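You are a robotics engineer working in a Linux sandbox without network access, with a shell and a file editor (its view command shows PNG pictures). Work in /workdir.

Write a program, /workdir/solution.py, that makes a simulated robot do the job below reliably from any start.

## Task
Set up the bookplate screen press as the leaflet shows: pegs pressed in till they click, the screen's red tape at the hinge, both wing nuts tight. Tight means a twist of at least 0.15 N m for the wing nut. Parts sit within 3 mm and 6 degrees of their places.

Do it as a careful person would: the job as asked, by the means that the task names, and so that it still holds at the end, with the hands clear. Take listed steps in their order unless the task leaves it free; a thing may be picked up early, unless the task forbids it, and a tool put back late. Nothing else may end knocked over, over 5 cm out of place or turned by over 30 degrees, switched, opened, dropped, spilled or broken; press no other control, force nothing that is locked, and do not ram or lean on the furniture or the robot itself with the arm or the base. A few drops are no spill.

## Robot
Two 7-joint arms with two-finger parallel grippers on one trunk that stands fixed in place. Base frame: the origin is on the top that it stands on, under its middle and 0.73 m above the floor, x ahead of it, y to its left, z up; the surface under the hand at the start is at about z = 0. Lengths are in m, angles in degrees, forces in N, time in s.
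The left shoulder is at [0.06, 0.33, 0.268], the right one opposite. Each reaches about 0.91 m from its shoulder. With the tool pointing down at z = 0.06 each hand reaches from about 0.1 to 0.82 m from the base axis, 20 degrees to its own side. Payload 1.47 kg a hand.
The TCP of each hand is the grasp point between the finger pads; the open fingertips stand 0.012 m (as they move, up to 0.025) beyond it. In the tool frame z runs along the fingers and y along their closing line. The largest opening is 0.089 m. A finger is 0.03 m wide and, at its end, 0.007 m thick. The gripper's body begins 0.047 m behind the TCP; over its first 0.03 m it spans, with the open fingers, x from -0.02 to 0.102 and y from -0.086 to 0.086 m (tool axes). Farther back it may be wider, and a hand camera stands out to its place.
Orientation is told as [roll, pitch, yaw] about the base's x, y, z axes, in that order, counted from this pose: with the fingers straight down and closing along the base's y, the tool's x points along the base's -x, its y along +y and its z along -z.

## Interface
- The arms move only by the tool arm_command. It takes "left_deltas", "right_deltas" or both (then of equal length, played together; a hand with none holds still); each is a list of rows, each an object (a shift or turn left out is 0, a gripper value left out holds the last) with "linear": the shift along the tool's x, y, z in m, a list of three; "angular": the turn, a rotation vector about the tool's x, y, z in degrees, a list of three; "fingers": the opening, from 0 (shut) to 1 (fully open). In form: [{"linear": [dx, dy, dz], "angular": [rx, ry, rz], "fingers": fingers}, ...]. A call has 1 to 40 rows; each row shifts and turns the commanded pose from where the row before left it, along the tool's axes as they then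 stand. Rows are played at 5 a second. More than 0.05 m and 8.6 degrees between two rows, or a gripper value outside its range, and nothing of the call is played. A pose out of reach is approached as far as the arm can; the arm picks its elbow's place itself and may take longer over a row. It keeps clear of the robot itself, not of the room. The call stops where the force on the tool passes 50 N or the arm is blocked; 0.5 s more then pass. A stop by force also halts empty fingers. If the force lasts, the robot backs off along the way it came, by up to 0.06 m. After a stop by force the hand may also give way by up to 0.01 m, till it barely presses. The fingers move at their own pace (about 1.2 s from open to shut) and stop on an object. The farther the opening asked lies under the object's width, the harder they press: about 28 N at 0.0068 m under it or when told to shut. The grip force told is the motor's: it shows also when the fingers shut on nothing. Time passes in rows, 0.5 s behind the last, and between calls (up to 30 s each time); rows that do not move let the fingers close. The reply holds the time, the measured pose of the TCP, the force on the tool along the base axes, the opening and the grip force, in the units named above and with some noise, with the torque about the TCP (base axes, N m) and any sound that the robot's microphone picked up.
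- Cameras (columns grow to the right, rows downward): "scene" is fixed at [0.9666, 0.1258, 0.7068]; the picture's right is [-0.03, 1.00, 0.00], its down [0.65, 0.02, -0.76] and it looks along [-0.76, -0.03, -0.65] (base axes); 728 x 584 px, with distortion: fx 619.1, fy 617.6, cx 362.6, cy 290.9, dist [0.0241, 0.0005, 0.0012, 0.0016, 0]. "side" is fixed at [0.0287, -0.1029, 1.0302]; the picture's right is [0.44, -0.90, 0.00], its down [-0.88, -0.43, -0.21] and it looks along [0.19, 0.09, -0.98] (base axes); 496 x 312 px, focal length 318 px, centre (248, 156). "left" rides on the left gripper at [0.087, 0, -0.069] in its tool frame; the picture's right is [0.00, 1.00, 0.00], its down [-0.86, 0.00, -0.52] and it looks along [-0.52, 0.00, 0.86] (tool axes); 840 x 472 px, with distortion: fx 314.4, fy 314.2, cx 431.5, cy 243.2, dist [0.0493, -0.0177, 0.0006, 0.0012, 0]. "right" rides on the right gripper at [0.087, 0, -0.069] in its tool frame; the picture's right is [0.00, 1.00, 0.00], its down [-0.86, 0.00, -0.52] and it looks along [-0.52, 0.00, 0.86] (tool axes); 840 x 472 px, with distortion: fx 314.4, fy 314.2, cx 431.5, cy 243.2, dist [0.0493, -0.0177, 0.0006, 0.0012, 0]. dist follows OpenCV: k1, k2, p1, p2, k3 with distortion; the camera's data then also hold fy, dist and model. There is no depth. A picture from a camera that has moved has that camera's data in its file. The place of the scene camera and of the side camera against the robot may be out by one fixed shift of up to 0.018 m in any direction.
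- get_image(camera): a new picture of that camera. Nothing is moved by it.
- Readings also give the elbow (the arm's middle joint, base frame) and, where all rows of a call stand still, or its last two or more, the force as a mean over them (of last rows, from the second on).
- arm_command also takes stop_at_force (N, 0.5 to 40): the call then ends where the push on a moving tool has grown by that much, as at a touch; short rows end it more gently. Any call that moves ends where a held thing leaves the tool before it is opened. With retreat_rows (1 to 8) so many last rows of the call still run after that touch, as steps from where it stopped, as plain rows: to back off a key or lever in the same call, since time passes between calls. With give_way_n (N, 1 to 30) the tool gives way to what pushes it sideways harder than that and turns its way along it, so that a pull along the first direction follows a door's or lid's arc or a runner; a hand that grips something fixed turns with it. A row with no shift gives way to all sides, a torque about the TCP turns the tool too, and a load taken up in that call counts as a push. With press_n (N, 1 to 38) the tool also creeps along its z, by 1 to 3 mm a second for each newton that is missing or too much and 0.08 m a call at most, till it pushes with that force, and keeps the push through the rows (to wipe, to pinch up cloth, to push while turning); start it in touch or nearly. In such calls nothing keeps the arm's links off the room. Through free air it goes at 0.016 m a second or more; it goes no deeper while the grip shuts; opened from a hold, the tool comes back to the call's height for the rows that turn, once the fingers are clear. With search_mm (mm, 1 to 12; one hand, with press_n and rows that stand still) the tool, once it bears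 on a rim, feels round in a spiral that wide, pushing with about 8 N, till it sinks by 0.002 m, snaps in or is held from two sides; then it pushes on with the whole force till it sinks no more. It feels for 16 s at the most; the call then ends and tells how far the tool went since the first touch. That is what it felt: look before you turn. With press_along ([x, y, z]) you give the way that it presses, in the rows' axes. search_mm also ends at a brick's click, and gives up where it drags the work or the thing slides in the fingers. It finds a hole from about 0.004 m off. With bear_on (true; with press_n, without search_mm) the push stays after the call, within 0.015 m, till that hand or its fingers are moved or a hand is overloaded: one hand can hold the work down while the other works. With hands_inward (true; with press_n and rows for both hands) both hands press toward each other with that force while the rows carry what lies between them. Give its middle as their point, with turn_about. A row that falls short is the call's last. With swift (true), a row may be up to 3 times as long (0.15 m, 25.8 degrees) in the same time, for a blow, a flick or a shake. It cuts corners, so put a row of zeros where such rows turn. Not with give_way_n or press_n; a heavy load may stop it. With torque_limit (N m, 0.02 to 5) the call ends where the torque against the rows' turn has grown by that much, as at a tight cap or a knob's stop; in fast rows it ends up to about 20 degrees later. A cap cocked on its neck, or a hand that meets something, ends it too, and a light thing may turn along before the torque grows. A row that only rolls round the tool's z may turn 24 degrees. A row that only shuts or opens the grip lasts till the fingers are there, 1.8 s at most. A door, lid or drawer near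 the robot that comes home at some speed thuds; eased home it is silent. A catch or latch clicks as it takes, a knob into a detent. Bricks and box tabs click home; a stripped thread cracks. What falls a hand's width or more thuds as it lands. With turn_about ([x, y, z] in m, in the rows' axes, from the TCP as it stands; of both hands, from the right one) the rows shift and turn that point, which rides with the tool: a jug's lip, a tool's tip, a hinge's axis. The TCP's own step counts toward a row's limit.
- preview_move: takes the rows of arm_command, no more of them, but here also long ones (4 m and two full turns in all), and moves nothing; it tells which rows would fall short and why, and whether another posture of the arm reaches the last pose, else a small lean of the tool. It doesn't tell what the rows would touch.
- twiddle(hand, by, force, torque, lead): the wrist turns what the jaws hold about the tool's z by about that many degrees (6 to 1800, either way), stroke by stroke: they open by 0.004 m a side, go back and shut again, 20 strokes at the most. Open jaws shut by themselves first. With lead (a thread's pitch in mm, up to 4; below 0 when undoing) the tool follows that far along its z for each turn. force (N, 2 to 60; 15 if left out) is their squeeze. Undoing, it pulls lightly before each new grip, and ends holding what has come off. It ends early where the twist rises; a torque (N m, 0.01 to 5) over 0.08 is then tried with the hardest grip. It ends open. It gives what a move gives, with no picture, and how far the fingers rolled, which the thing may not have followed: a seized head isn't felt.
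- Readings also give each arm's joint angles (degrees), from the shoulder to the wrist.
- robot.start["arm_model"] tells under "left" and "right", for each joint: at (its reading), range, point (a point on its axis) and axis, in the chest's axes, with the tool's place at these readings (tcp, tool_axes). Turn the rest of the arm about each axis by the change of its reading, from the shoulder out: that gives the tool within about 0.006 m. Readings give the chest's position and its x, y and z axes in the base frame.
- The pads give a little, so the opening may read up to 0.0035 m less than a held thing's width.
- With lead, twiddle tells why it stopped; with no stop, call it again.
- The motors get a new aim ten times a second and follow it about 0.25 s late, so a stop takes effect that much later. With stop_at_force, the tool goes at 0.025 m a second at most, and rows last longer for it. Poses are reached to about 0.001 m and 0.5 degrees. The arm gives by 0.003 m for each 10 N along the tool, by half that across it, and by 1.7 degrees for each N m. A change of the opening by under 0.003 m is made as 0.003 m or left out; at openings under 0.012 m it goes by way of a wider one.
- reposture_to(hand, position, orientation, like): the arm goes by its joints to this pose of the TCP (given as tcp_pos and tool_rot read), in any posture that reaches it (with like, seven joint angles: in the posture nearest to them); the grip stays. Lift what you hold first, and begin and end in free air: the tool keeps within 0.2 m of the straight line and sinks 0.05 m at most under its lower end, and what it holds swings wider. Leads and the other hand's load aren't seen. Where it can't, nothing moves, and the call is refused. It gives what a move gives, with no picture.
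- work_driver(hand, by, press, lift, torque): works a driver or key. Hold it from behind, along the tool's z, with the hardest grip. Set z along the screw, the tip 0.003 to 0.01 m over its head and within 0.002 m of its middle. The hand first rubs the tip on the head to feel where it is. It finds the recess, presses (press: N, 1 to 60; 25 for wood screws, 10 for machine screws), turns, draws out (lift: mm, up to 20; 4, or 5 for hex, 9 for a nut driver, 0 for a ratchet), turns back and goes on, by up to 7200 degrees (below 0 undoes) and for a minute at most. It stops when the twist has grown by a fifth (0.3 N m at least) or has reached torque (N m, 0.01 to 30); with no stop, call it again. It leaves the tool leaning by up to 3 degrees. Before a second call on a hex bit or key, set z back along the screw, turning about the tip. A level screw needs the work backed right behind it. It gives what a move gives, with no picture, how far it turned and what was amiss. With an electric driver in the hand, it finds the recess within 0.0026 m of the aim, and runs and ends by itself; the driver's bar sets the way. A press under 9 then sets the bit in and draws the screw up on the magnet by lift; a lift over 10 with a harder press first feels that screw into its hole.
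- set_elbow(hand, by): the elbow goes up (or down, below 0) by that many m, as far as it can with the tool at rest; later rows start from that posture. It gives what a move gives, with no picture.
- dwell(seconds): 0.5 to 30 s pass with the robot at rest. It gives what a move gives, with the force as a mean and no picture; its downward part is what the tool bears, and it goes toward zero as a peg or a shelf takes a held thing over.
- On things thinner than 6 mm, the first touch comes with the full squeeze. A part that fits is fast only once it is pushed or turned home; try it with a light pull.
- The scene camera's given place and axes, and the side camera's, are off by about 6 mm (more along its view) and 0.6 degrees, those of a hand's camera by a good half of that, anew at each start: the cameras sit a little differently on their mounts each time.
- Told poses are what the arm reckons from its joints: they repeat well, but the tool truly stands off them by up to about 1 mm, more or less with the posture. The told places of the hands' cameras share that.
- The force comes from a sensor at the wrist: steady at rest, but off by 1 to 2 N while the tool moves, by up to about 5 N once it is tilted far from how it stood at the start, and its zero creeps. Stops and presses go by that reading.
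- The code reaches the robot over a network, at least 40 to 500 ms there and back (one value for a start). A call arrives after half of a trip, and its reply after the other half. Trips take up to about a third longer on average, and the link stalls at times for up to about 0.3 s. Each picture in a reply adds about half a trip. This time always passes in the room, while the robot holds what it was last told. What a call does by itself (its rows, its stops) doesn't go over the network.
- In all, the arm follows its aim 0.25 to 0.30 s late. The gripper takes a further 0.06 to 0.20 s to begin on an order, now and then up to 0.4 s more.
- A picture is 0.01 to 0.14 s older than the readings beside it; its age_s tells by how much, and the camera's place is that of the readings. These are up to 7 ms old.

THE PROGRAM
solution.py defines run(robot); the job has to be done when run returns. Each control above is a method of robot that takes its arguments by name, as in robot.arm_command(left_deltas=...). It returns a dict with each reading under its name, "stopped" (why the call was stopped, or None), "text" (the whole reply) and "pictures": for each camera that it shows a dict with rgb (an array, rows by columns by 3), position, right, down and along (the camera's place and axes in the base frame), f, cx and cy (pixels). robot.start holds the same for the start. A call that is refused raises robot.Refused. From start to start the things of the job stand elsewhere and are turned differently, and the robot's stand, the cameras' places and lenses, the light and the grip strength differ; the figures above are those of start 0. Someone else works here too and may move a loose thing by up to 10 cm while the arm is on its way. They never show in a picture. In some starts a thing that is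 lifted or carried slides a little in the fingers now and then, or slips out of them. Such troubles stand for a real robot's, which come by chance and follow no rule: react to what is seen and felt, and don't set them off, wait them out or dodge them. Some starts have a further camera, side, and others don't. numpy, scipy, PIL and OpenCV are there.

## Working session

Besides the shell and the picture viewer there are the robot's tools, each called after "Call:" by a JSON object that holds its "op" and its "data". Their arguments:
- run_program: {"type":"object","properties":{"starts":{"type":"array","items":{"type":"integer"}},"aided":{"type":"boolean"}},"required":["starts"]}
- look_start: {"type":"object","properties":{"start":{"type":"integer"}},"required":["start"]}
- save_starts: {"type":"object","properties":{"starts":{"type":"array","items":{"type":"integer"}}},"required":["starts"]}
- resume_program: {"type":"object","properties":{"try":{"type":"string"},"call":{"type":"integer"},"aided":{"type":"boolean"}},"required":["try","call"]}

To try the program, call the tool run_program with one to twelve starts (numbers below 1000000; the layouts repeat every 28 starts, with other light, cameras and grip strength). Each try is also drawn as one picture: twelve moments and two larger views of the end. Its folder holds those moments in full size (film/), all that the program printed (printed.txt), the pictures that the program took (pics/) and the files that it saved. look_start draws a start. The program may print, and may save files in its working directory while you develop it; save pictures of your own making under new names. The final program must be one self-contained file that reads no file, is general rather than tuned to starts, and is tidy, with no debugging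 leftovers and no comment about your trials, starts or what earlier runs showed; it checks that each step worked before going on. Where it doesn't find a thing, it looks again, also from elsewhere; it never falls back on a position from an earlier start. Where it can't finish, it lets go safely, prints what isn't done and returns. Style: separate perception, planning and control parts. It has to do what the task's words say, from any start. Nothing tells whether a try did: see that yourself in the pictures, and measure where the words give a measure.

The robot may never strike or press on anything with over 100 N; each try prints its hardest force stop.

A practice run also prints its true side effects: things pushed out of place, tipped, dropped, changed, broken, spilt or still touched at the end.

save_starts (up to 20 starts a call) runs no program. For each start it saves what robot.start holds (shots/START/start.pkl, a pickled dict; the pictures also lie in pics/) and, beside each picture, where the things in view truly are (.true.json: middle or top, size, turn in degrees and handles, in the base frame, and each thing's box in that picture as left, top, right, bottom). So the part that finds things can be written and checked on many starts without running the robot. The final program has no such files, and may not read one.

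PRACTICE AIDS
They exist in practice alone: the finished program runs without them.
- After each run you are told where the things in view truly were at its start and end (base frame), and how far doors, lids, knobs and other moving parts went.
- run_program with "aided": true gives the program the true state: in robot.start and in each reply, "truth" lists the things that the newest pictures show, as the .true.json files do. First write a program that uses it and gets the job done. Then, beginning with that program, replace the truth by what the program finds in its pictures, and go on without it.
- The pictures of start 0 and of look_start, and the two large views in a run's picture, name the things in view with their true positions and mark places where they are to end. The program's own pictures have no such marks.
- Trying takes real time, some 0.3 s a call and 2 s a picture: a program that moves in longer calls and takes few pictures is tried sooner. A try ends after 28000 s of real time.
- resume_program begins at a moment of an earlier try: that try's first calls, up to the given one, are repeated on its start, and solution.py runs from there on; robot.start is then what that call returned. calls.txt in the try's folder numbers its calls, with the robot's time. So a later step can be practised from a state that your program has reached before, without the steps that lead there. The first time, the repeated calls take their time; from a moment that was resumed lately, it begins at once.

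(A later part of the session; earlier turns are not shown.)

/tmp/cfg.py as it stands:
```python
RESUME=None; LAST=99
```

Call:
{"op": "run_program", "data": {"starts": [259,260,261,262,263,264,265,266,267,268,269,270], "aided": true}}

```text
start 259: the program ran to its end; ended at 1942 s after 1293 calls; force stops 0; side effects: none; picture: runs/044_start259/film.png
truly, at the start (base frame, m): teal platen middle [0.121, 0.514, 0.006], turned -60.0 degrees; bookplate screen middle [0.405, 0.432, 0.01], turned 96.0 degrees; red clamp jaw middle [0.385, 0.272, 0.005], turned 75.0 degrees; white spacer middle [0.473, -0.024, 0.005], turned -95.0 degrees; red clamp jaw middle [0.147, 0.268, 0.005], turned 17.0 degrees; white spacer middle [0.6, -0.122, 0.005], turned 106.0 degrees; small squeegee middle [0.467, -0.181, 0.026], turned -110.0 degrees; yellow register peg middle [0.326, -0.051, 0.016], turned -91.0 degrees; yellow register peg middle [0.325, -0.095, 0.016], turned -91.0 degrees; yellow register peg middle [0.325, -0.139, 0.016], turned -91.0 degrees; black rest peg middle [0.145, -0.079, 0.008], turned 175.0 degrees; black rest peg middle [0.196, -0.012, 0.008], turned 166.0 degrees; wing nut middle [0.449, -0.064, 0.01], turned -88.0 degrees; wing nut middle [0.521, -0.12, 0.007], turned 60.0 degrees; hinge bar middle [0.427, 0.13, 0.034], turned to -0.0 degrees (shut 0.0, open 70.0); leaflet middle [0.625, 0.132, 0.133], turned -92.0 degrees
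truly, at the end (base frame, m): teal platen middle [0.335, 0.129, 0.026], turned 90.0 degrees; bookplate screen middle [0.335, 0.13, 0.044], turned -90.0 degrees; red clamp jaw middle [0.419, 0.185, 0.048], turned -92.0 degrees; white spacer middle [0.425, 0.184, 0.067], turned 156.0 degrees; red clamp jaw middle [0.419, 0.075, 0.048], turned -92.0 degrees; white spacer middle [0.425, 0.075, 0.067], turned 102.0 degrees; small squeegee middle [0.324, 0.02, 0.046], turned 90.0 degrees; black rest peg middle [0.27, 0.198, 0.022], turned 132.0 degrees; black rest peg middle [0.269, 0.062, 0.022], turned 104.0 degrees; wing nut middle [0.425, 0.184, 0.081], turned 13.0 degrees; wing nut middle [0.424, 0.074, 0.081], turned -85.0 degrees; jaw rest middle [0.257, 0.35, 0.013], turned -90.0 degrees
truly, parts that move: hinge bar turns from 0 (shut) to 70 (open) degrees: -0 at the start, -0 to 0.3 on the way, 0.2 at the end
The screen slipped out of the fingers over its place.
screen: the screen is not in its place
spacer 1: the spacer slipped out of the fingers
The squeegee slipped out of the fingers over its place.
squeegee: the squeegee is not in its place
squeegee: no hand can bring the squeegee from where it lies to its place
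squeegee: the fingers did not close on the squeegee
squeegee: no hand can bring the squeegee from where it lies to its place
squeegee: no hand can bring the squeegee from where it lies to its place
squeegee: no hand can bring the squeegee from where it lies to its place
squeegee: the fingers did not close on the squeegee
squeegee: no hand can bring the squeegee from where it lies to its place
squeegee: no hand can bring the squeegee from where it lies to its place
squeegee: no hand can bring the squeegee from where it lies to its place
squeegee: no hand can bring the squeegee from where it lies to its place
squeegee: no hand can bring the squeegee from where it lies to its place
squeegee: no hand can bring the squeegee from where it lies to its place
real 2280s cpu 157s

start 260: the program ran to its end; ended at 1964 s after 1195 calls; force stops 0; side effects: none; picture: runs/044_start260/film.png
truly, at the start (base frame, m): teal platen middle [0.279, 0.604, 0.006], turned -22.0 degrees; bookplate screen middle [0.375, 0.398, 0.01], turned -84.0 degrees; red clamp jaw middle [0.101, 0.57, 0.005], turned -38.0 degrees; white spacer middle [0.401, -0.197, 0.005], turned -93.0 degrees; red clamp jaw middle [0.249, 0.325, 0.005], turned 110.0 degrees; white spacer middle [0.458, 0.204, 0.005], turned -78.0 degrees; small squeegee middle [0.081, -0.015, 0.026], turned 11.0 degrees; yellow register peg middle [0.306, -0.006, 0.016], turned -105.0 degrees; yellow register peg middle [0.295, -0.048, 0.016], turned -105.0 degrees; yellow register peg middle [0.19, -0.216, 0.007], turned -164.0 degrees; black rest peg middle [0.256, -0.015, 0.016], turned -105.0 degrees; black rest peg middle [0.15, -0.118, 0.008], turned -81.0 degrees; wing nut middle [0.442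, 0.014, 0.007], turned -165.0 degrees; wing nut middle [0.405, -0.068, 0.007], turned -80.0 degrees; hinge bar middle [0.377, 0.18, 0.034], turned to -0.0 degrees (shut 0.0, open 70.0); peg rack middle [0.281, -0.069, 0.011], turned -105.0 degrees
truly, at the end (base frame, m): teal platen middle [0.284, 0.179, 0.026], turned -90.0 degrees; bookplate screen middle [0.285, 0.18, 0.044], turned -90.0 degrees; red clamp jaw middle [0.37, 0.235, 0.048], turned -92.0 degrees; white spacer middle [0.375, 0.235, 0.067], turned -84.0 degrees; red clamp jaw middle [0.369, 0.126, 0.048], turned -93.0 degrees; white spacer middle [0.375, 0.125, 0.067], turned 73.0 degrees; small squeegee middle [0.276, 0.07, 0.046], turned 90.0 degrees; black rest peg middle [0.22, 0.112, 0.022], turned 139.0 degrees; wing nut middle [0.375, 0.125, 0.081], turned -100.0 degrees; wing nut middle [0.375, 0.235, 0.081], turned -163.0 degrees; jaw rest middle [0.207, 0.4, 0.013], turned -90.0 degrees; screen press board middle [0.306, 0.17, 0.02], turned -90.0 degrees; hinge bar middle [0.376, 0.18, 0.034], turned to 0.2 degrees (shut 0.0, open 70.0)
truly, parts that move: hinge bar turns from 0 (shut) to 70 (open) degrees: -0 at the start, -0 to 0.2 on the way, 0.2 at the end; nineteenth drying leaf turns from 0 (shut) to 50 (open) degrees: -0 at the start, -0 to -0 on the way, -0 at the end
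The screen slipped out of the fingers over its place.
jaw 1: the jaw slipped out of the fingers
jaw 2: the left hand did not reach its goal
wing nut 1: the wing nut slipped out of the fingers
squeegee: the left hand did not reach its goal
real 2256s cpu 96s

start 261: the program ran to its end; ended at 1613 s after 1182 calls; force stops 0; side effects: none; picture: runs/044_start261/film.png
truly, at the start (base frame, m): teal platen middle [0.209, 0.547, 0.006], turned -170.0 degrees; bookplate screen middle [0.385, 0.385, 0.01], turned -95.0 degrees; red clamp jaw middle [0.09, 0.211, 0.005], turned 35.0 degrees; white spacer middle [0.374, -0.274, 0.005], turned -43.0 degrees; red clamp jaw middle [0.182, 0.116, 0.005], turned -111.0 degrees; white spacer middle [0.545, -0.191, 0.005], turned -61.0 degrees; small squeegee middle [0.176, -0.15, 0.026], turned 0.0 degrees; yellow register peg middle [0.305, -0.059, 0.016], turned -90.0 degrees; yellow register peg middle [0.408, -0.114, 0.007], turned 143.0 degrees; yellow register peg middle [0.466, -0.159, 0.007], turned 4.0 degrees; black rest peg middle [0.259, -0.081, 0.016], turned -90.0 degrees; black rest peg middle [0.259, -0.125, 0.016], turned -90.0 degrees; wing nut middle [0.439, -0.047, 0.007], turned -42.0 degrees; wing nut middle [0.591, -0.106, 0.007], turned -63.0 degrees; hinge bar middle [0.427, 0.13, 0.034], turned to -0.0 degrees (shut 0.0, open 70.0); leaflet middle [0.609, 0.153, 0.133], turned -91.0 degrees
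truly, at the end (base frame, m): teal platen middle [0.335, 0.13, 0.026], turned -90.0 degrees; bookplate screen middle [0.336, 0.13, 0.044], turned -90.0 degrees; red clamp jaw middle [0.42, 0.075, 0.048], turned -93.0 degrees; white spacer middle [0.424, 0.074, 0.067], turned 178.0 degrees; red clamp jaw middle [0.42, 0.185, 0.048], turned -93.0 degrees; white spacer middle [0.426, 0.185, 0.067], turned -83.0 degrees; small squeegee middle [0.325, 0.02, 0.046], turned -90.0 degrees; yellow register peg middle [0.372, 0.155, 0.022], turned 91.0 degrees; yellow register peg middle [0.335, 0.184, 0.022], turned -76.0 degrees; yellow register peg middle [0.372, 0.105, 0.022], turned -179.0 degrees; black rest peg middle [0.27, 0.198, 0.022], turned -57.0 degrees; black rest peg middle [0.27, 0.062, 0.022], turned 177.0 degrees; wing nut middle [0.425, 0.184, 0.081], turned -122.0 degrees; wing nut middle [0.425, 0.074, 0.081], turned -102.0 degrees; jaw rest middle [0.257, 0.35, 0.013], turned -90.0 degrees
truly, parts that move: hinge bar turns from 0 (shut) to 70 (open) degrees: -0 at the start, -0 to 0.3 on the way, 0.2 at the end
black peg 1: the black peg slipped out of the fingers
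black peg 1: the black peg slipped out of the fingers
The jaw slipped out of the fingers over its place.
wing nut 2: the wing nut slipped out of the fingers
wing nut 2: the wing nut slipped out of the fingers
wing nut 2: the wing nut slipped out of the fingers
The squeegee slipped out of the fingers over its place.
squeegee: the squeegee is not in its place
squeegee: no hand can bring the squeegee from where it lies to its place
real 2101s cpu 108s

start 262: the program ran to its end; ended at 1629 s after 1229 calls; force stops 0; side effects: none; picture: runs/044_start262/film.png
truly, at the start (base frame, m): teal platen middle [0.196, 0.561, 0.006], turned -146.0 degrees; bookplate screen middle [0.367, 0.444, 0.01], turned -89.0 degrees; red clamp jaw middle [0.13, 0.422, 0.005], turned -25.0 degrees; white spacer middle [0.255, -0.192, 0.005], turned 132.0 degrees; red clamp jaw middle [0.15, 0.25, 0.005], turned 165.0 degrees; white spacer middle [0.361, -0.123, 0.005], turned -159.0 degrees; small squeegee middle [0.305, -0.252, 0.026], turned -8.0 degrees; yellow register peg middle [0.281, -0.01, 0.007], turned 76.0 degrees; yellow register peg middle [0.299, -0.066, 0.007], turned 9.0 degrees; yellow register peg middle [0.289, -0.107, 0.007], turned 62.0 degrees; black rest peg middle [0.114, -0.042, 0.016], turned -86.0 degrees; black rest peg middle [0.117, -0.086, 0.016], turned -86.0 degrees; wing nut middle [0.403, -0.02, 0.007], turned 67.0 degrees; wing nut middle [0.466, -0.09, 0.007], turned -98.0 degrees; hinge bar middle [0.377, 0.18, 0.034], turned to -0.0 degrees (shut 0.0, open 70.0); screen press board middle [0.306, 0.17, 0.02], turned -90.0 degrees
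truly, at the end (base frame, m): teal platen middle [0.285, 0.179, 0.026], turned 90.0 degrees; bookplate screen middle [0.285, 0.179, 0.045], turned -90.0 degrees; red clamp jaw middle [0.371, 0.235, 0.048], turned -94.0 degrees; white spacer middle [0.374, 0.123, 0.067], turned -18.0 degrees; red clamp jaw middle [0.369, 0.124, 0.048], turned -91.0 degrees; white spacer middle [0.376, 0.234, 0.067], turned -110.0 degrees; small squeegee middle [0.274, 0.07, 0.046], turned -90.0 degrees; yellow register peg middle [0.321, 0.154, 0.022], turned -175.0 degrees; yellow register peg middle [0.285, 0.233, 0.022], turned 104.0 degrees; yellow register peg middle [0.322, 0.204, 0.022], turned 0.0 degrees; black rest peg middle [0.219, 0.112, 0.023], turned -91.0 degrees; black rest peg middle [0.22, 0.248, 0.022], turned -57.0 degrees; wing nut middle [0.375, 0.234, 0.081], turned -72.0 degrees; wing nut middle [0.375, 0.124, 0.081], turned -20.0 degrees; jaw rest middle [0.207, 0.4, 0.013], turned -90.0 degrees; screen press board middle [0.306, 0.169, 0.02], turned -90.0 degrees
truly, parts that move: hinge bar turns from 0 (shut) to 70 (open) degrees: -0 at the start, -0 to 0.3 on the way, 0.2 at the end
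The black peg slipped out of the fingers over its place.
black peg 1: the black peg is not in its place
jaw 2: no hand can bring the jaw from where it lies to its place
spacer 1: the spacer slipped out of the fingers
The squeegee slipped out of the fingers over its place.
real 1978s cpu 99s

start 263: the program ran to its end; ended at 1464 s after 1038 calls; force stops 0; side effects: none; picture: runs/044_start263/film.png
truly, at the start (base frame, m): teal platen middle [0.191, 0.398, 0.006], turned -72.0 degrees; bookplate screen middle [0.406, 0.353, 0.01], turned 67.0 degrees; red clamp jaw middle [0.094, 0.206, 0.005], turned -45.0 degrees; white spacer middle [0.485, -0.363, 0.005], turned 100.0 degrees; red clamp jaw middle [0.126, 0.128, 0.005], turned 56.0 degrees; white spacer middle [0.194, -0.094, 0.005], turned 42.0 degrees; small squeegee middle [0.501, -0.088, 0.026], turned 8.0 degrees; yellow register peg middle [0.369, -0.175, 0.016], turned -109.0 degrees; yellow register peg middle [0.354, -0.216, 0.016], turned -109.0 degrees; yellow register peg middle [0.34, -0.258, 0.016], turned -109.0 degrees; black rest peg middle [0.1, -0.156, 0.008], turned 60.0 degrees; black rest peg middle [0.303, -0.222, 0.016], turned -109.0 degrees; wing nut middle [0.477, -0.178, 0.01], turned -91.0 degrees; wing nut middle [0.459, -0.267, 0.007], turned 116.0 degrees; hinge bar middle [0.427, 0.03, 0.034], turned to -0.0 degrees (shut 0.0, open 70.0); screen press board middle [0.356, 0.02, 0.02], turned -90.0 degrees
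truly, at the end (base frame, m): teal platen middle [0.335, 0.03, 0.026], turned -90.0 degrees; bookplate screen middle [0.335, 0.031, 0.045], turned -90.0 degrees; red clamp jaw middle [0.419, -0.025, 0.048], turned -91.0 degrees; white spacer middle [0.425, -0.025, 0.067], turned -177.0 degrees; red clamp jaw middle [0.419, 0.086, 0.048], turned -92.0 degrees; white spacer middle [0.424, 0.086, 0.067], turned 30.0 degrees; small squeegee middle [0.324, -0.08, 0.046], turned -90.0 degrees; yellow register peg middle [0.334, 0.084, 0.022], turned -21.0 degrees; black rest peg middle [0.27, -0.038, 0.022], turned -138.0 degrees; black rest peg middle [0.269, 0.098, 0.023], turned 164.0 degrees; wing nut middle [0.425, -0.025, 0.082], turned -139.0 degrees; wing nut middle [0.425, 0.085, 0.081], turned 73.0 degrees; jaw rest middle [0.257, 0.25, 0.013], turned -90.0 degrees; peg rack middle [0.339, -0.236, 0.011], turned -109.0 degrees
truly, parts that move: hinge bar turns from 0 (shut) to 70 (open) degrees: -0 at the start, -0 to 0.4 on the way, 0.4 at the end
The black peg slipped out of the fingers over its place.
black peg 1: the black peg is not in its place
black peg 2: the left hand did not reach its goal
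platen: the platen slipped out of the fingers
wing nut 1: the wing nut slipped out of the fingers
real 1856s cpu 85s

start 264: the program ran to its end; ended at 1930 s after 1292 calls; force stops 0; side effects: none; picture: runs/044_start264/film.png
truly, at the start (base frame, m): teal platen middle [0.34, 0.504, 0.006], turned -114.0 degrees; bookplate screen middle [0.406, 0.259, 0.01], turned -92.0 degrees; red clamp jaw middle [0.16, 0.016, 0.005], turned -71.0 degrees; white spacer middle [0.207, -0.328, 0.005], turned -108.0 degrees; red clamp jaw middle [0.198, 0.148, 0.005], turned -163.0 degrees; white spacer middle [0.47, -0.124, 0.005], turned 8.0 degrees; small squeegee middle [0.523, -0.251, 0.026], turned 84.0 degrees; yellow register peg middle [0.335, -0.139, 0.016], turned -94.0 degrees; yellow register peg middle [0.331, -0.183, 0.016], turned -94.0 degrees; yellow register peg middle [0.328, -0.227, 0.016], turned -94.0 degrees; black rest peg middle [0.166, -0.169, 0.008], turned 87.0 degrees; black rest peg middle [0.12, -0.096, 0.008], turned -99.0 degrees; wing nut middle [0.518, -0.111, 0.01], turned -66.0 degrees; wing nut middle [0.498, -0.198, 0.007], turned 142.0 degrees; hinge bar middle [0.427, 0.03, 0.034], turned to -0.0 degrees (shut 0.0, open 70.0); peg rack middle [0.322, -0.206, 0.011], turned -94.0 degrees
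truly, at the end (base frame, m): teal platen middle [0.335, 0.029, 0.026], turned 90.0 degrees; bookplate screen middle [0.335, 0.03, 0.044], turned -90.0 degrees; red clamp jaw middle [0.419, -0.026, 0.048], turned -91.0 degrees; white spacer middle [0.424, -0.026, 0.067], turned 172.0 degrees; red clamp jaw middle [0.419, 0.085, 0.048], turned -93.0 degrees; white spacer middle [0.424, 0.085, 0.067], turned -65.0 degrees; small squeegee middle [0.325, -0.08, 0.046], turned 90.0 degrees; yellow register peg middle [0.335, 0.084, 0.022], turned 173.0 degrees; yellow register peg middle [0.371, 0.005, 0.022], turned -94.0 degrees; yellow register peg middle [0.372, 0.055, 0.023], turned -95.0 degrees; black rest peg middle [0.27, 0.098, 0.022], turned -63.0 degrees; black rest peg middle [0.269, -0.038, 0.022], turned -118.0 degrees; wing nut middle [0.425, -0.026, 0.081], turned 39.0 degrees; wing nut middle [0.425, 0.084, 0.081], turned -139.0 degrees; jaw rest middle [0.257, 0.25, 0.013], turned -90.0 degrees; peg rack middle [0.322, -0.206, 0.011], turned -94.0 degrees
truly, parts that move: hinge bar turns from 0 (shut) to 70 (open) degrees: -0 at the start, -0 to 0.3 on the way, 0.2 at the end
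black peg 1: the black peg slipped out of the fingers
The jaw slipped out of the fingers over its place.
jaw 2: the jaw is not in its place
The wing nut slipped out of the fingers over its place.
wing nut 1: the wing nut is not in its place
wing nut 2: the fingers did not close on the wing nut
real 2309s cpu 135s

start 265: the program ran to its end; ended at 1669 s after 1205 calls; force stops 0; side effects: none; picture: runs/044_start265/film.png
truly, at the start (base frame, m): teal platen middle [0.09, 0.466, 0.006], turned 151.0 degrees; bookplate screen middle [0.347, 0.432, 0.01], turned -79.0 degrees; red clamp jaw middle [0.232, 0.57, 0.005], turned -11.0 degrees; white spacer middle [0.528, -0.147, 0.005], turned 118.0 degrees; red clamp jaw middle [0.295, 0.614, 0.005], turned -156.0 degrees; white spacer middle [0.411, -0.124, 0.005], turned -1.0 degrees; small squeegee middle [0.493, -0.136, 0.01], turned -54.0 degrees; yellow register peg middle [0.273, -0.019, 0.016], turned -98.0 degrees; yellow register peg middle [0.266, -0.062, 0.016], turned -98.0 degrees; yellow register peg middle [0.26, -0.106, 0.016], turned -98.0 degrees; black rest peg middle [0.114, 0.03, 0.008], turned 8.0 degrees; black rest peg middle [0.072, -0.043, 0.008], turned 83.0 degrees; wing nut middle [0.41, 0.003, 0.007], turned 46.0 degrees; wing nut middle [0.421, -0.066, 0.007], turned -161.0 degrees; hinge bar middle [0.377, 0.18, 0.034], turned to -0.0 degrees (shut 0.0, open 70.0); leaflet middle [0.569, 0.16, 0.133], turned -89.0 degrees
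truly, at the end (base frame, m): teal platen middle [0.285, 0.18, 0.026], turned -90.0 degrees; bookplate screen middle [0.286, 0.18, 0.045], turned -90.0 degrees; red clamp jaw middle [0.369, 0.125, 0.049], turned -91.0 degrees; red clamp jaw middle [0.37, 0.236, 0.048], turned -94.0 degrees; white spacer middle [0.375, 0.235, 0.067], turned 28.0 degrees; small squeegee middle [0.275, 0.07, 0.046], turned -90.0 degrees; black rest peg middle [0.22, 0.248, 0.023], turned -89.0 degrees; black rest peg middle [0.22, 0.112, 0.023], turned 168.0 degrees; wing nut middle [0.375, 0.125, 0.081], turned 179.0 degrees; wing nut middle [0.375, 0.235, 0.081], turned -151.0 degrees; jaw rest middle [0.207, 0.4, 0.013], turned -90.0 degrees; screen press board middle [0.306, 0.17, 0.02], turned -90.0 degrees; hinge bar middle [0.377, 0.18, 0.034], turned to 0.4 degrees (shut 0.0, open 70.0)
truly, parts that move: hinge bar turns from 0 (shut) to 70 (open) degrees: -0 at the start, -0 to 0.5 on the way, 0.4 at the end
The platen slipped out of the fingers over its place.
platen: the platen is not in its place
spacer 2: the spacer slipped out of the fingers
wing nut 1: the wing nut slipped out of the fingers
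real 2046s cpu 152s

start 266: the program ran to its end; ended at 3510 s after 1767 calls; force stops 0; side effects: none; picture: runs/044_start266/film.png
truly, at the start (base frame, m): teal platen middle [0.359, 0.576, 0.006], turned -45.0 degrees; bookplate screen middle [0.395, 0.399, 0.01], turned -97.0 degrees; red clamp jaw middle [0.196, 0.495, 0.005], turned 85.0 degrees; white spacer middle [0.529, -0.162, 0.005], turned -17.0 degrees; red clamp jaw middle [0.156, 0.285, 0.005], turned 155.0 degrees; white spacer middle [0.411, -0.184, 0.005], turned -147.0 degrees; small squeegee middle [0.263, -0.191, 0.026], turned -81.0 degrees; yellow register peg middle [0.295, 0.013, 0.016], turned -92.0 degrees; yellow register peg middle [0.293, -0.031, 0.016], turned -92.0 degrees; yellow register peg middle [0.292, -0.075, 0.016], turned -92.0 degrees; black rest peg middle [0.159, 0.041, 0.008], turned 20.0 degrees; black rest peg middle [0.246, -0.051, 0.016], turned -92.0 degrees; wing nut middle [0.443, 0.017, 0.007], turned 3.0 degrees; wing nut middle [0.451, -0.093, 0.007], turned -161.0 degrees; hinge bar middle [0.427, 0.18, 0.034], turned to -0.0 degrees (shut 0.0, open 70.0); screen press board middle [0.356, 0.17, 0.02], turned -90.0 degrees
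truly, at the end (base frame, m): teal platen middle [0.334, 0.18, 0.026], turned 90.0 degrees; bookplate screen middle [0.335, 0.18, 0.044], turned -90.0 degrees; red clamp jaw middle [0.419, 0.125, 0.048], turned -93.0 degrees; white spacer middle [0.424, 0.125, 0.067], turned -78.0 degrees; red clamp jaw middle [0.419, 0.235, 0.048], turned -91.0 degrees; white spacer middle [0.424, 0.234, 0.067], turned -114.0 degrees; small squeegee middle [0.324, 0.07, 0.046], turned -90.0 degrees; black rest peg middle [0.27, 0.248, 0.022], turned 136.0 degrees; black rest peg middle [0.27, 0.112, 0.022], turned 48.0 degrees; wing nut middle [0.425, 0.125, 0.081], turned -158.0 degrees; wing nut middle [0.425, 0.235, 0.081], turned 50.0 degrees; jaw rest middle [0.257, 0.4, 0.013], turned -90.0 degrees
truly, parts that move: hinge bar turns from 0 (shut) to 70 (open) degrees: -0 at the start, -0 to 0.2 on the way, 0.2 at the end
The black peg slipped out of the fingers over its place.
black peg 1: the black peg is not in its place
The spacer slipped out of the fingers over its place.
wing nut 2: the wing nut slipped out of the fingers
wing nut 2: no hand can bring the wing nut from where it lies to its place
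wing nut 2: no hand can bring the wing nut from where it lies to its place
wing nut 2: no hand can bring the wing nut from where it lies to its place
wing nut 2: no hand can bring the wing nut from where it lies to its place
wing nut 2: no hand can bring the wing nut from where it lies to its place
real 4389s cpu 1210s

start 267: the program ran to its end; ended at 2083 s after 1288 calls; force stops 0; side effects: none; picture: runs/044_start267/film.png
truly, at the start (base frame, m): teal platen middle [0.131, 0.221, 0.006], turned -6.0 degrees; bookplate screen middle [0.434, 0.25, 0.01], turned -10.0 degrees; red clamp jaw middle [0.227, 0.344, 0.005], turned 172.0 degrees; white spacer middle [0.408, -0.264, 0.005], turned -19.0 degrees; red clamp jaw middle [0.155, -0.065, 0.005], turned 163.0 degrees; white spacer middle [0.518, -0.321, 0.005], turned -52.0 degrees; small squeegee middle [0.488, -0.43, 0.026], turned -101.0 degrees; yellow register peg middle [0.314, -0.249, 0.016], turned -84.0 degrees; yellow register peg middle [0.319, -0.293, 0.016], turned -84.0 degrees; yellow register peg middle [0.324, -0.337, 0.016], turned -84.0 degrees; black rest peg middle [0.133, -0.14, 0.008], turned 100.0 degrees; black rest peg middle [0.177, -0.198, 0.008], turned -64.0 degrees; wing nut middle [0.483, -0.268, 0.007], turned -19.0 degrees; wing nut middle [0.48, -0.371, 0.007], turned 54.0 degrees; leaflet middle [0.629, -0.07, 0.133], turned -90.0 degrees; hinge bar middle [0.427, -0.07, 0.034], turned to -0.0 degrees (shut 0.0, open 70.0)
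truly, at the end (base frame, m): teal platen middle [0.335, -0.07, 0.026], turned 89.0 degrees; bookplate screen middle [0.336, -0.07, 0.045], turned -90.0 degrees; red clamp jaw middle [0.421, -0.014, 0.048], turned -93.0 degrees; white spacer middle [0.425, -0.014, 0.067], turned 48.0 degrees; red clamp jaw middle [0.42, -0.125, 0.048], turned -92.0 degrees; white spacer middle [0.424, -0.125, 0.067], turned 85.0 degrees; small squeegee middle [0.325, -0.179, 0.046], turned -90.0 degrees; black rest peg middle [0.27, -0.002, 0.022], turned 96.0 degrees; wing nut middle [0.425, -0.015, 0.081], turned -105.0 degrees; wing nut middle [0.425, -0.125, 0.081], turned -42.0 degrees; peg rack middle [0.314, -0.317, 0.011], turned -84.0 degrees; jaw rest middle [0.257, 0.15, 0.013], turned -90.0 degrees
truly, parts that move: hinge bar turns from 0 (shut) to 70 (open) degrees: -0 at the start, -0 to 0.4 on the way, 0.4 at the end
The yellow peg slipped out of the fingers over its place.
yellow peg 2: the yellow peg is not in its place
yellow peg 3: the yellow peg slipped out of the fingers
black peg 1: the black peg slipped out of the fingers
platen: the platen slipped out of the fingers
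screen: the screen slipped out of the fingers
screen: the screen slipped out of the fingers
real 2448s cpu 108s

start 268: the program ran to its end; ended at 2682 s after 1972 calls; force stops 0; side effects: none; picture: runs/044_start268/film.png
truly, at the start (base frame, m): teal platen middle [0.271, 0.549, 0.006], turned -10.0 degrees; bookplate screen middle [0.505, 0.485, 0.01], turned 68.0 degrees; red clamp jaw middle [0.156, 0.219, 0.005], turned -170.0 degrees; white spacer middle [0.474, -0.131, 0.005], turned -150.0 degrees; red clamp jaw middle [0.178, 0.495, 0.005], turned -4.0 degrees; white spacer middle [0.5, 0.131, 0.005], turned -147.0 degrees; small squeegee middle [0.14, 0.105, 0.026], turned 128.0 degrees; yellow register peg middle [0.322, -0.065, 0.016], turned -104.0 degrees; yellow register peg middle [0.312, -0.107, 0.016], turned -104.0 degrees; yellow register peg middle [0.301, -0.15, 0.016], turned -104.0 degrees; black rest peg middle [0.176, -0.076, 0.008], turned 168.0 degrees; black rest peg middle [0.262, -0.118, 0.016], turned -104.0 degrees; wing nut middle [0.481, -0.054, 0.007], turned 34.0 degrees; wing nut middle [0.443, -0.176, 0.01], turned -75.0 degrees; peg rack middle [0.298, -0.129, 0.011], turned -104.0 degrees; hinge bar middle [0.427, 0.13, 0.034], turned to -0.0 degrees (shut 0.0, open 70.0)
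truly, at the end (base frame, m): teal platen middle [0.335, 0.13, 0.026], turned -90.0 degrees; bookplate screen middle [0.335, 0.13, 0.044], turned -90.0 degrees; red clamp jaw middle [0.419, 0.185, 0.048], turned -91.0 degrees; white spacer middle [0.424, 0.076, 0.067], turned 131.0 degrees; red clamp jaw middle [0.42, 0.076, 0.048], turned -92.0 degrees; white spacer middle [0.424, 0.186, 0.067], turned -160.0 degrees; small squeegee middle [0.324, 0.02, 0.046], turned 90.0 degrees; yellow register peg middle [0.371, 0.155, 0.022], turned 82.0 degrees; yellow register peg middle [0.334, 0.184, 0.023], turned 166.0 degrees; yellow register peg middle [0.371, 0.105, 0.022], turned -104.0 degrees; black rest peg middle [0.27, 0.062, 0.022], turned 101.0 degrees; black rest peg middle [0.269, 0.198, 0.022], turned -154.0 degrees; wing nut middle [0.425, 0.075, 0.081], turned -162.0 degrees; wing nut middle [0.424, 0.185, 0.081], turned 16.0 degrees; jaw rest middle [0.257, 0.35, 0.013], turned -90.0 degrees
truly, parts that move: hinge bar turns from 0 (shut) to 70 (open) degrees: -0 at the start, -0 to 0.2 on the way, 0.1 at the end
The black peg slipped out of the fingers over its place.
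black peg 1: the black peg is not in its place
jaw 1: the jaw slipped out of the fingers
wing nut 2: the wing nut slipped out of the fingers
wing nut 2: no wing nut could be picked up
wing nut 2: no wing nut could be picked up
wing nut 2: no wing nut could be picked up
wing nut 2: no wing nut could be picked up
squeegee: the squeegee is not in its place
squeegee: the fingers did not close on the squeegee
squeegee: the fingers did not close on the squeegee
squeegee: the fingers did not close on the squeegee
squeegee: the fingers did not close on the squeegee
squeegee: the fingers did not close on the squeegee
squeegee: the fingers did not close on the squeegee
squeegee: the squeegee is not in its place
squeegee: no hand can bring the squeegee from where it lies to its place
real 3190s cpu 193s

start 269: the program ran to its end; ended at 1745 s after 1068 calls; force stops 0; side effects: none; picture: runs/044_start269/film.png
truly, at the start (base frame, m): teal platen middle [0.268, 0.568, 0.006], turned 83.0 degrees; bookplate screen middle [0.387, 0.366, 0.01], turned -95.0 degrees; red clamp jaw middle [0.164, 0.433, 0.005], turned -126.0 degrees; white spacer middle [0.332, -0.247, 0.005], turned 1.0 degrees; red clamp jaw middle [0.39, 0.567, 0.005], turned 167.0 degrees; white spacer middle [0.159, -0.146, 0.005], turned -126.0 degrees; small squeegee middle [0.129, 0.057, 0.026], turned 142.0 degrees; yellow register peg middle [0.297, -0.047, 0.016], turned -92.0 degrees; yellow register peg middle [0.296, -0.091, 0.016], turned -92.0 degrees; yellow register peg middle [0.407, -0.191, 0.007], turned -152.0 degrees; black rest peg middle [0.251, -0.068, 0.016], turned -92.0 degrees; black rest peg middle [0.249, -0.112, 0.016], turned -92.0 degrees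; wing nut middle [0.483, -0.086, 0.01], turned -81.0 degrees; wing nut middle [0.519, -0.179, 0.007], turned -91.0 degrees; peg rack middle [0.287, -0.115, 0.011], turned -92.0 degrees; hinge bar middle [0.427, 0.13, 0.034], turned to -0.0 degrees (shut 0.0, open 70.0)
truly, at the end (base frame, m): teal platen middle [0.334, 0.13, 0.026], turned -90.0 degrees; bookplate screen middle [0.335, 0.131, 0.044], turned -90.0 degrees; red clamp jaw middle [0.419, 0.076, 0.048], turned -92.0 degrees; white spacer middle [0.424, 0.076, 0.067], turned 17.0 degrees; red clamp jaw middle [0.42, 0.185, 0.048], turned -89.0 degrees; white spacer middle [0.424, 0.185, 0.067], turned -83.0 degrees; small squeegee middle [0.323, 0.02, 0.046], turned 90.0 degrees; black rest peg middle [0.269, 0.198, 0.022], turned -92.0 degrees; wing nut middle [0.424, 0.185, 0.081], turned 51.0 degrees; wing nut middle [0.424, 0.075, 0.081], turned -155.0 degrees; jaw rest middle [0.257, 0.35, 0.013], turned -90.0 degrees
truly, parts that move: hinge bar turns from 0 (shut) to 70 (open) degrees: -0 at the start, -0 to 0.2 on the way, 0.2 at the end
The yellow peg slipped out of the fingers over its place.
yellow peg 2: the yellow peg did not show clearly
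The jaw slipped out of the fingers over its place.
spacer 1: the spacer slipped out of the fingers
real 2111s cpu 87s

start 270: the program ran to its end; ended at 1063 s after 596 calls; force stops 0; side effects: none; picture: runs/044_start270/film.png
truly, at the start (base frame, m): teal platen middle [0.324, 0.461, 0.006], turned -10.0 degrees; bookplate screen middle [0.407, 0.263, 0.01], turned -87.0 degrees; red clamp jaw middle [0.193, 0.108, 0.005], turned 130.0 degrees; white spacer middle [0.495, -0.247, 0.005], turned -53.0 degrees; red clamp jaw middle [0.234, 0.377, 0.005], turned 138.0 degrees; white spacer middle [0.19, -0.007, 0.005], turned -32.0 degrees; small squeegee middle [0.279, -0.38, 0.026], turned -140.0 degrees; yellow register peg middle [0.323, -0.144, 0.016], turned -91.0 degrees; yellow register peg middle [0.322, -0.188, 0.016], turned -91.0 degrees; yellow register peg middle [0.321, -0.232, 0.016], turned -91.0 degrees; black rest peg middle [0.178, -0.183, 0.008], turned 128.0 degrees; black rest peg middle [0.07, -0.159, 0.008], turned 44.0 degrees; wing nut middle [0.473, -0.141, 0.007], turned -158.0 degrees; wing nut middle [0.43, -0.216, 0.007], turned -67.0 degrees; hinge bar middle [0.427, 0.03, 0.034], turned to -0.0 degrees (shut 0.0, open 70.0); screen press board middle [0.356, 0.02, 0.02], turned -90.0 degrees
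truly, at the end (base frame, m): teal platen middle [0.335, 0.03, 0.026], turned -90.0 degrees; bookplate screen middle [0.336, 0.029, 0.045], turned -90.0 degrees; red clamp jaw middle [0.419, 0.003, 0.062], turned -9.0 degrees; white spacer middle [0.495, -0.247, 0.005], turned -53.0 degrees; red clamp jaw middle [0.419, 0.086, 0.048], turned -91.0 degrees; white spacer middle [0.19, -0.007, 0.005], turned -32.0 degrees; small squeegee middle [0.279, -0.38, 0.026], turned -140.0 degrees; yellow register peg middle [0.372, 0.005, 0.022], turned 90.0 degrees; yellow register peg middle [0.372, 0.055, 0.022], turned -70.0 degrees; black rest peg middle [0.27, 0.098, 0.022], turned 101.0 degrees; black rest peg middle [0.27, -0.038, 0.023], turned -134.0 degrees; wing nut middle [0.473, -0.141, 0.007], turned -158.0 degrees; wing nut middle [0.43, -0.216, 0.007], turned -67.0 degrees; jaw rest middle [0.257, 0.25, 0.013], turned -90.0 degrees; peg rack middle [0.313, -0.212, 0.011], turned -91.0 degrees
truly, parts that move: hinge bar turns from 0 (shut) to 70 (open) degrees: -0 at the start, -0 to -0 on the way, -0 at the end
The jaw slipped out of the fingers over its place.
The jaw slipped out of the fingers over its place.
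jaw 2: the jaw is not in its place
jaw 2: no hand can bring the jaw from where it lies to its place
jaw 2: no hand can bring the jaw from where it lies to its place
jaw 2: no hand can bring the jaw from where it lies to its place
jaw 2: no hand can bring the jaw from where it lies to its place
jaw 2: no hand can bring the jaw from where it lies to its place
jaw 2: no hand can bring the jaw from where it lies to its place
jaw 2: no hand can bring the jaw from where it lies to its place
jaw 2: no hand can bring the jaw from where it lies to its place
jaw 2: no hand can bring the jaw from where it lies to its place
jaw 2: no hand can bring the jaw from where it lies to its place
jaw 2: no hand can bring the jaw from where it lies to its place
jaw 2: no hand can bring the jaw from where it lies to its place
jaw 2: no hand can bring the jaw from where it lies to its place
jaw 2: no hand can bring the jaw from where it lies to its place
jaw 2: no hand can bring the jaw from where it lies to its place
GAVE UP jaw 2
real 1203s cpu 204s
```

```bash
cd /workdir && ls src dev runs | tail -80 && wc -l src/*.py && cat dev/build.sh dev/mk.sh dev/nt.sh dev/ctx.sh
```

```text
035_start197
035_start201
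035_start202
035_start207
035_start210
035_start212
035_start216
035_start218
035_start220
035_start221
035_start223
036_start220
037_start223
038_start224
038_start225
038_start226
038_start227
038_start228
038_start229
038_start230
038_start231
038_start232
038_start233
038_start234
038_start235
039_start236
039_start237
039_start238
039_start239
039_start240
039_start241
039_start242
039_start243
039_start244
039_start245
039_start246
039_start247
040_start236
041_start236
042_start236
042_start238
042_start248
042_start249
042_start250
042_start251
042_start252
042_start253
042_start254
042_start255
042_start256
042_start257
043_start250
043_start252
043_start255
043_start258
044_start259
044_start260
044_start261
044_start262
044_start263
044_start264
044_start265
044_start266
044_start267
044_start268
044_start269
044_start270

src:
00_head.py
10_shapes.py
12_parts.py
20_perception.py
22_fit.py
24_bench.py
30_planning.py
32_choice.py
40_control.py
50_job.py
90_run.py
   230 src/00_head.py
    81 src/10_shapes.py
   181 src/12_parts.py
   238 src/20_perception.py
   205 src/22_fit.py
   417 src/24_bench.py
   255 src/30_planning.py
   354 src/32_choice.py
   345 src/40_control.py
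   506 src/50_job.py
     9 src/90_run.py
  2821 total
#!/bin/bash
cd /workdir; cat src/*.py "$@" > solution.py; python3 -m py_compile solution.py
#!/bin/bash
# mk.sh [state file] [last step] [extra tail]
cd /workdir; R=None; [ -n "$1" ] && [ "$1" != - ] && R="'/workdir/$1'"
echo "RESUME=$R; LAST=${2:-99}" > /tmp/cfg.py
cat $(ls src/*.py | grep -v 90_run) dev/rec.py /tmp/cfg.py dev/spy.py $3 > solution.py; python3 -m py_compile solution.py
python3 dev/lint.py
#!/bin/bash
# notes of a run
d=${D:-$(/workdir/dev/last.sh)}
grep '^#' $d/trace.txt | sed -e 's/  */ /g; s/\[ /[/g; s/ \]/]/g; s/^# //; s/ cpu0\.[0-9]//' | grep -v '^discover missing:$' | cut -c1-${W:-220}
#!/bin/bash
# ctx.sh RUN PATTERN [before] [after] : trace lines round a pattern
grep -B${3:-6} -A${4:-2} -m${M:-99} "$2" /workdir/runs/$1/trace.txt | sed -e "s/  */ /g; s/M\[[^]]*\]//; s/ {}//g; s/like\[[^]]*\]//; s/\[ /[/g; s/ \]/]/g; s/, / /g; s/arm_c //; s/ cpu0\.[0-9]//; s/{'stop_at_force': 8.0}/saf/; s/  */ /g" | cut -c1-${W:-260}
```

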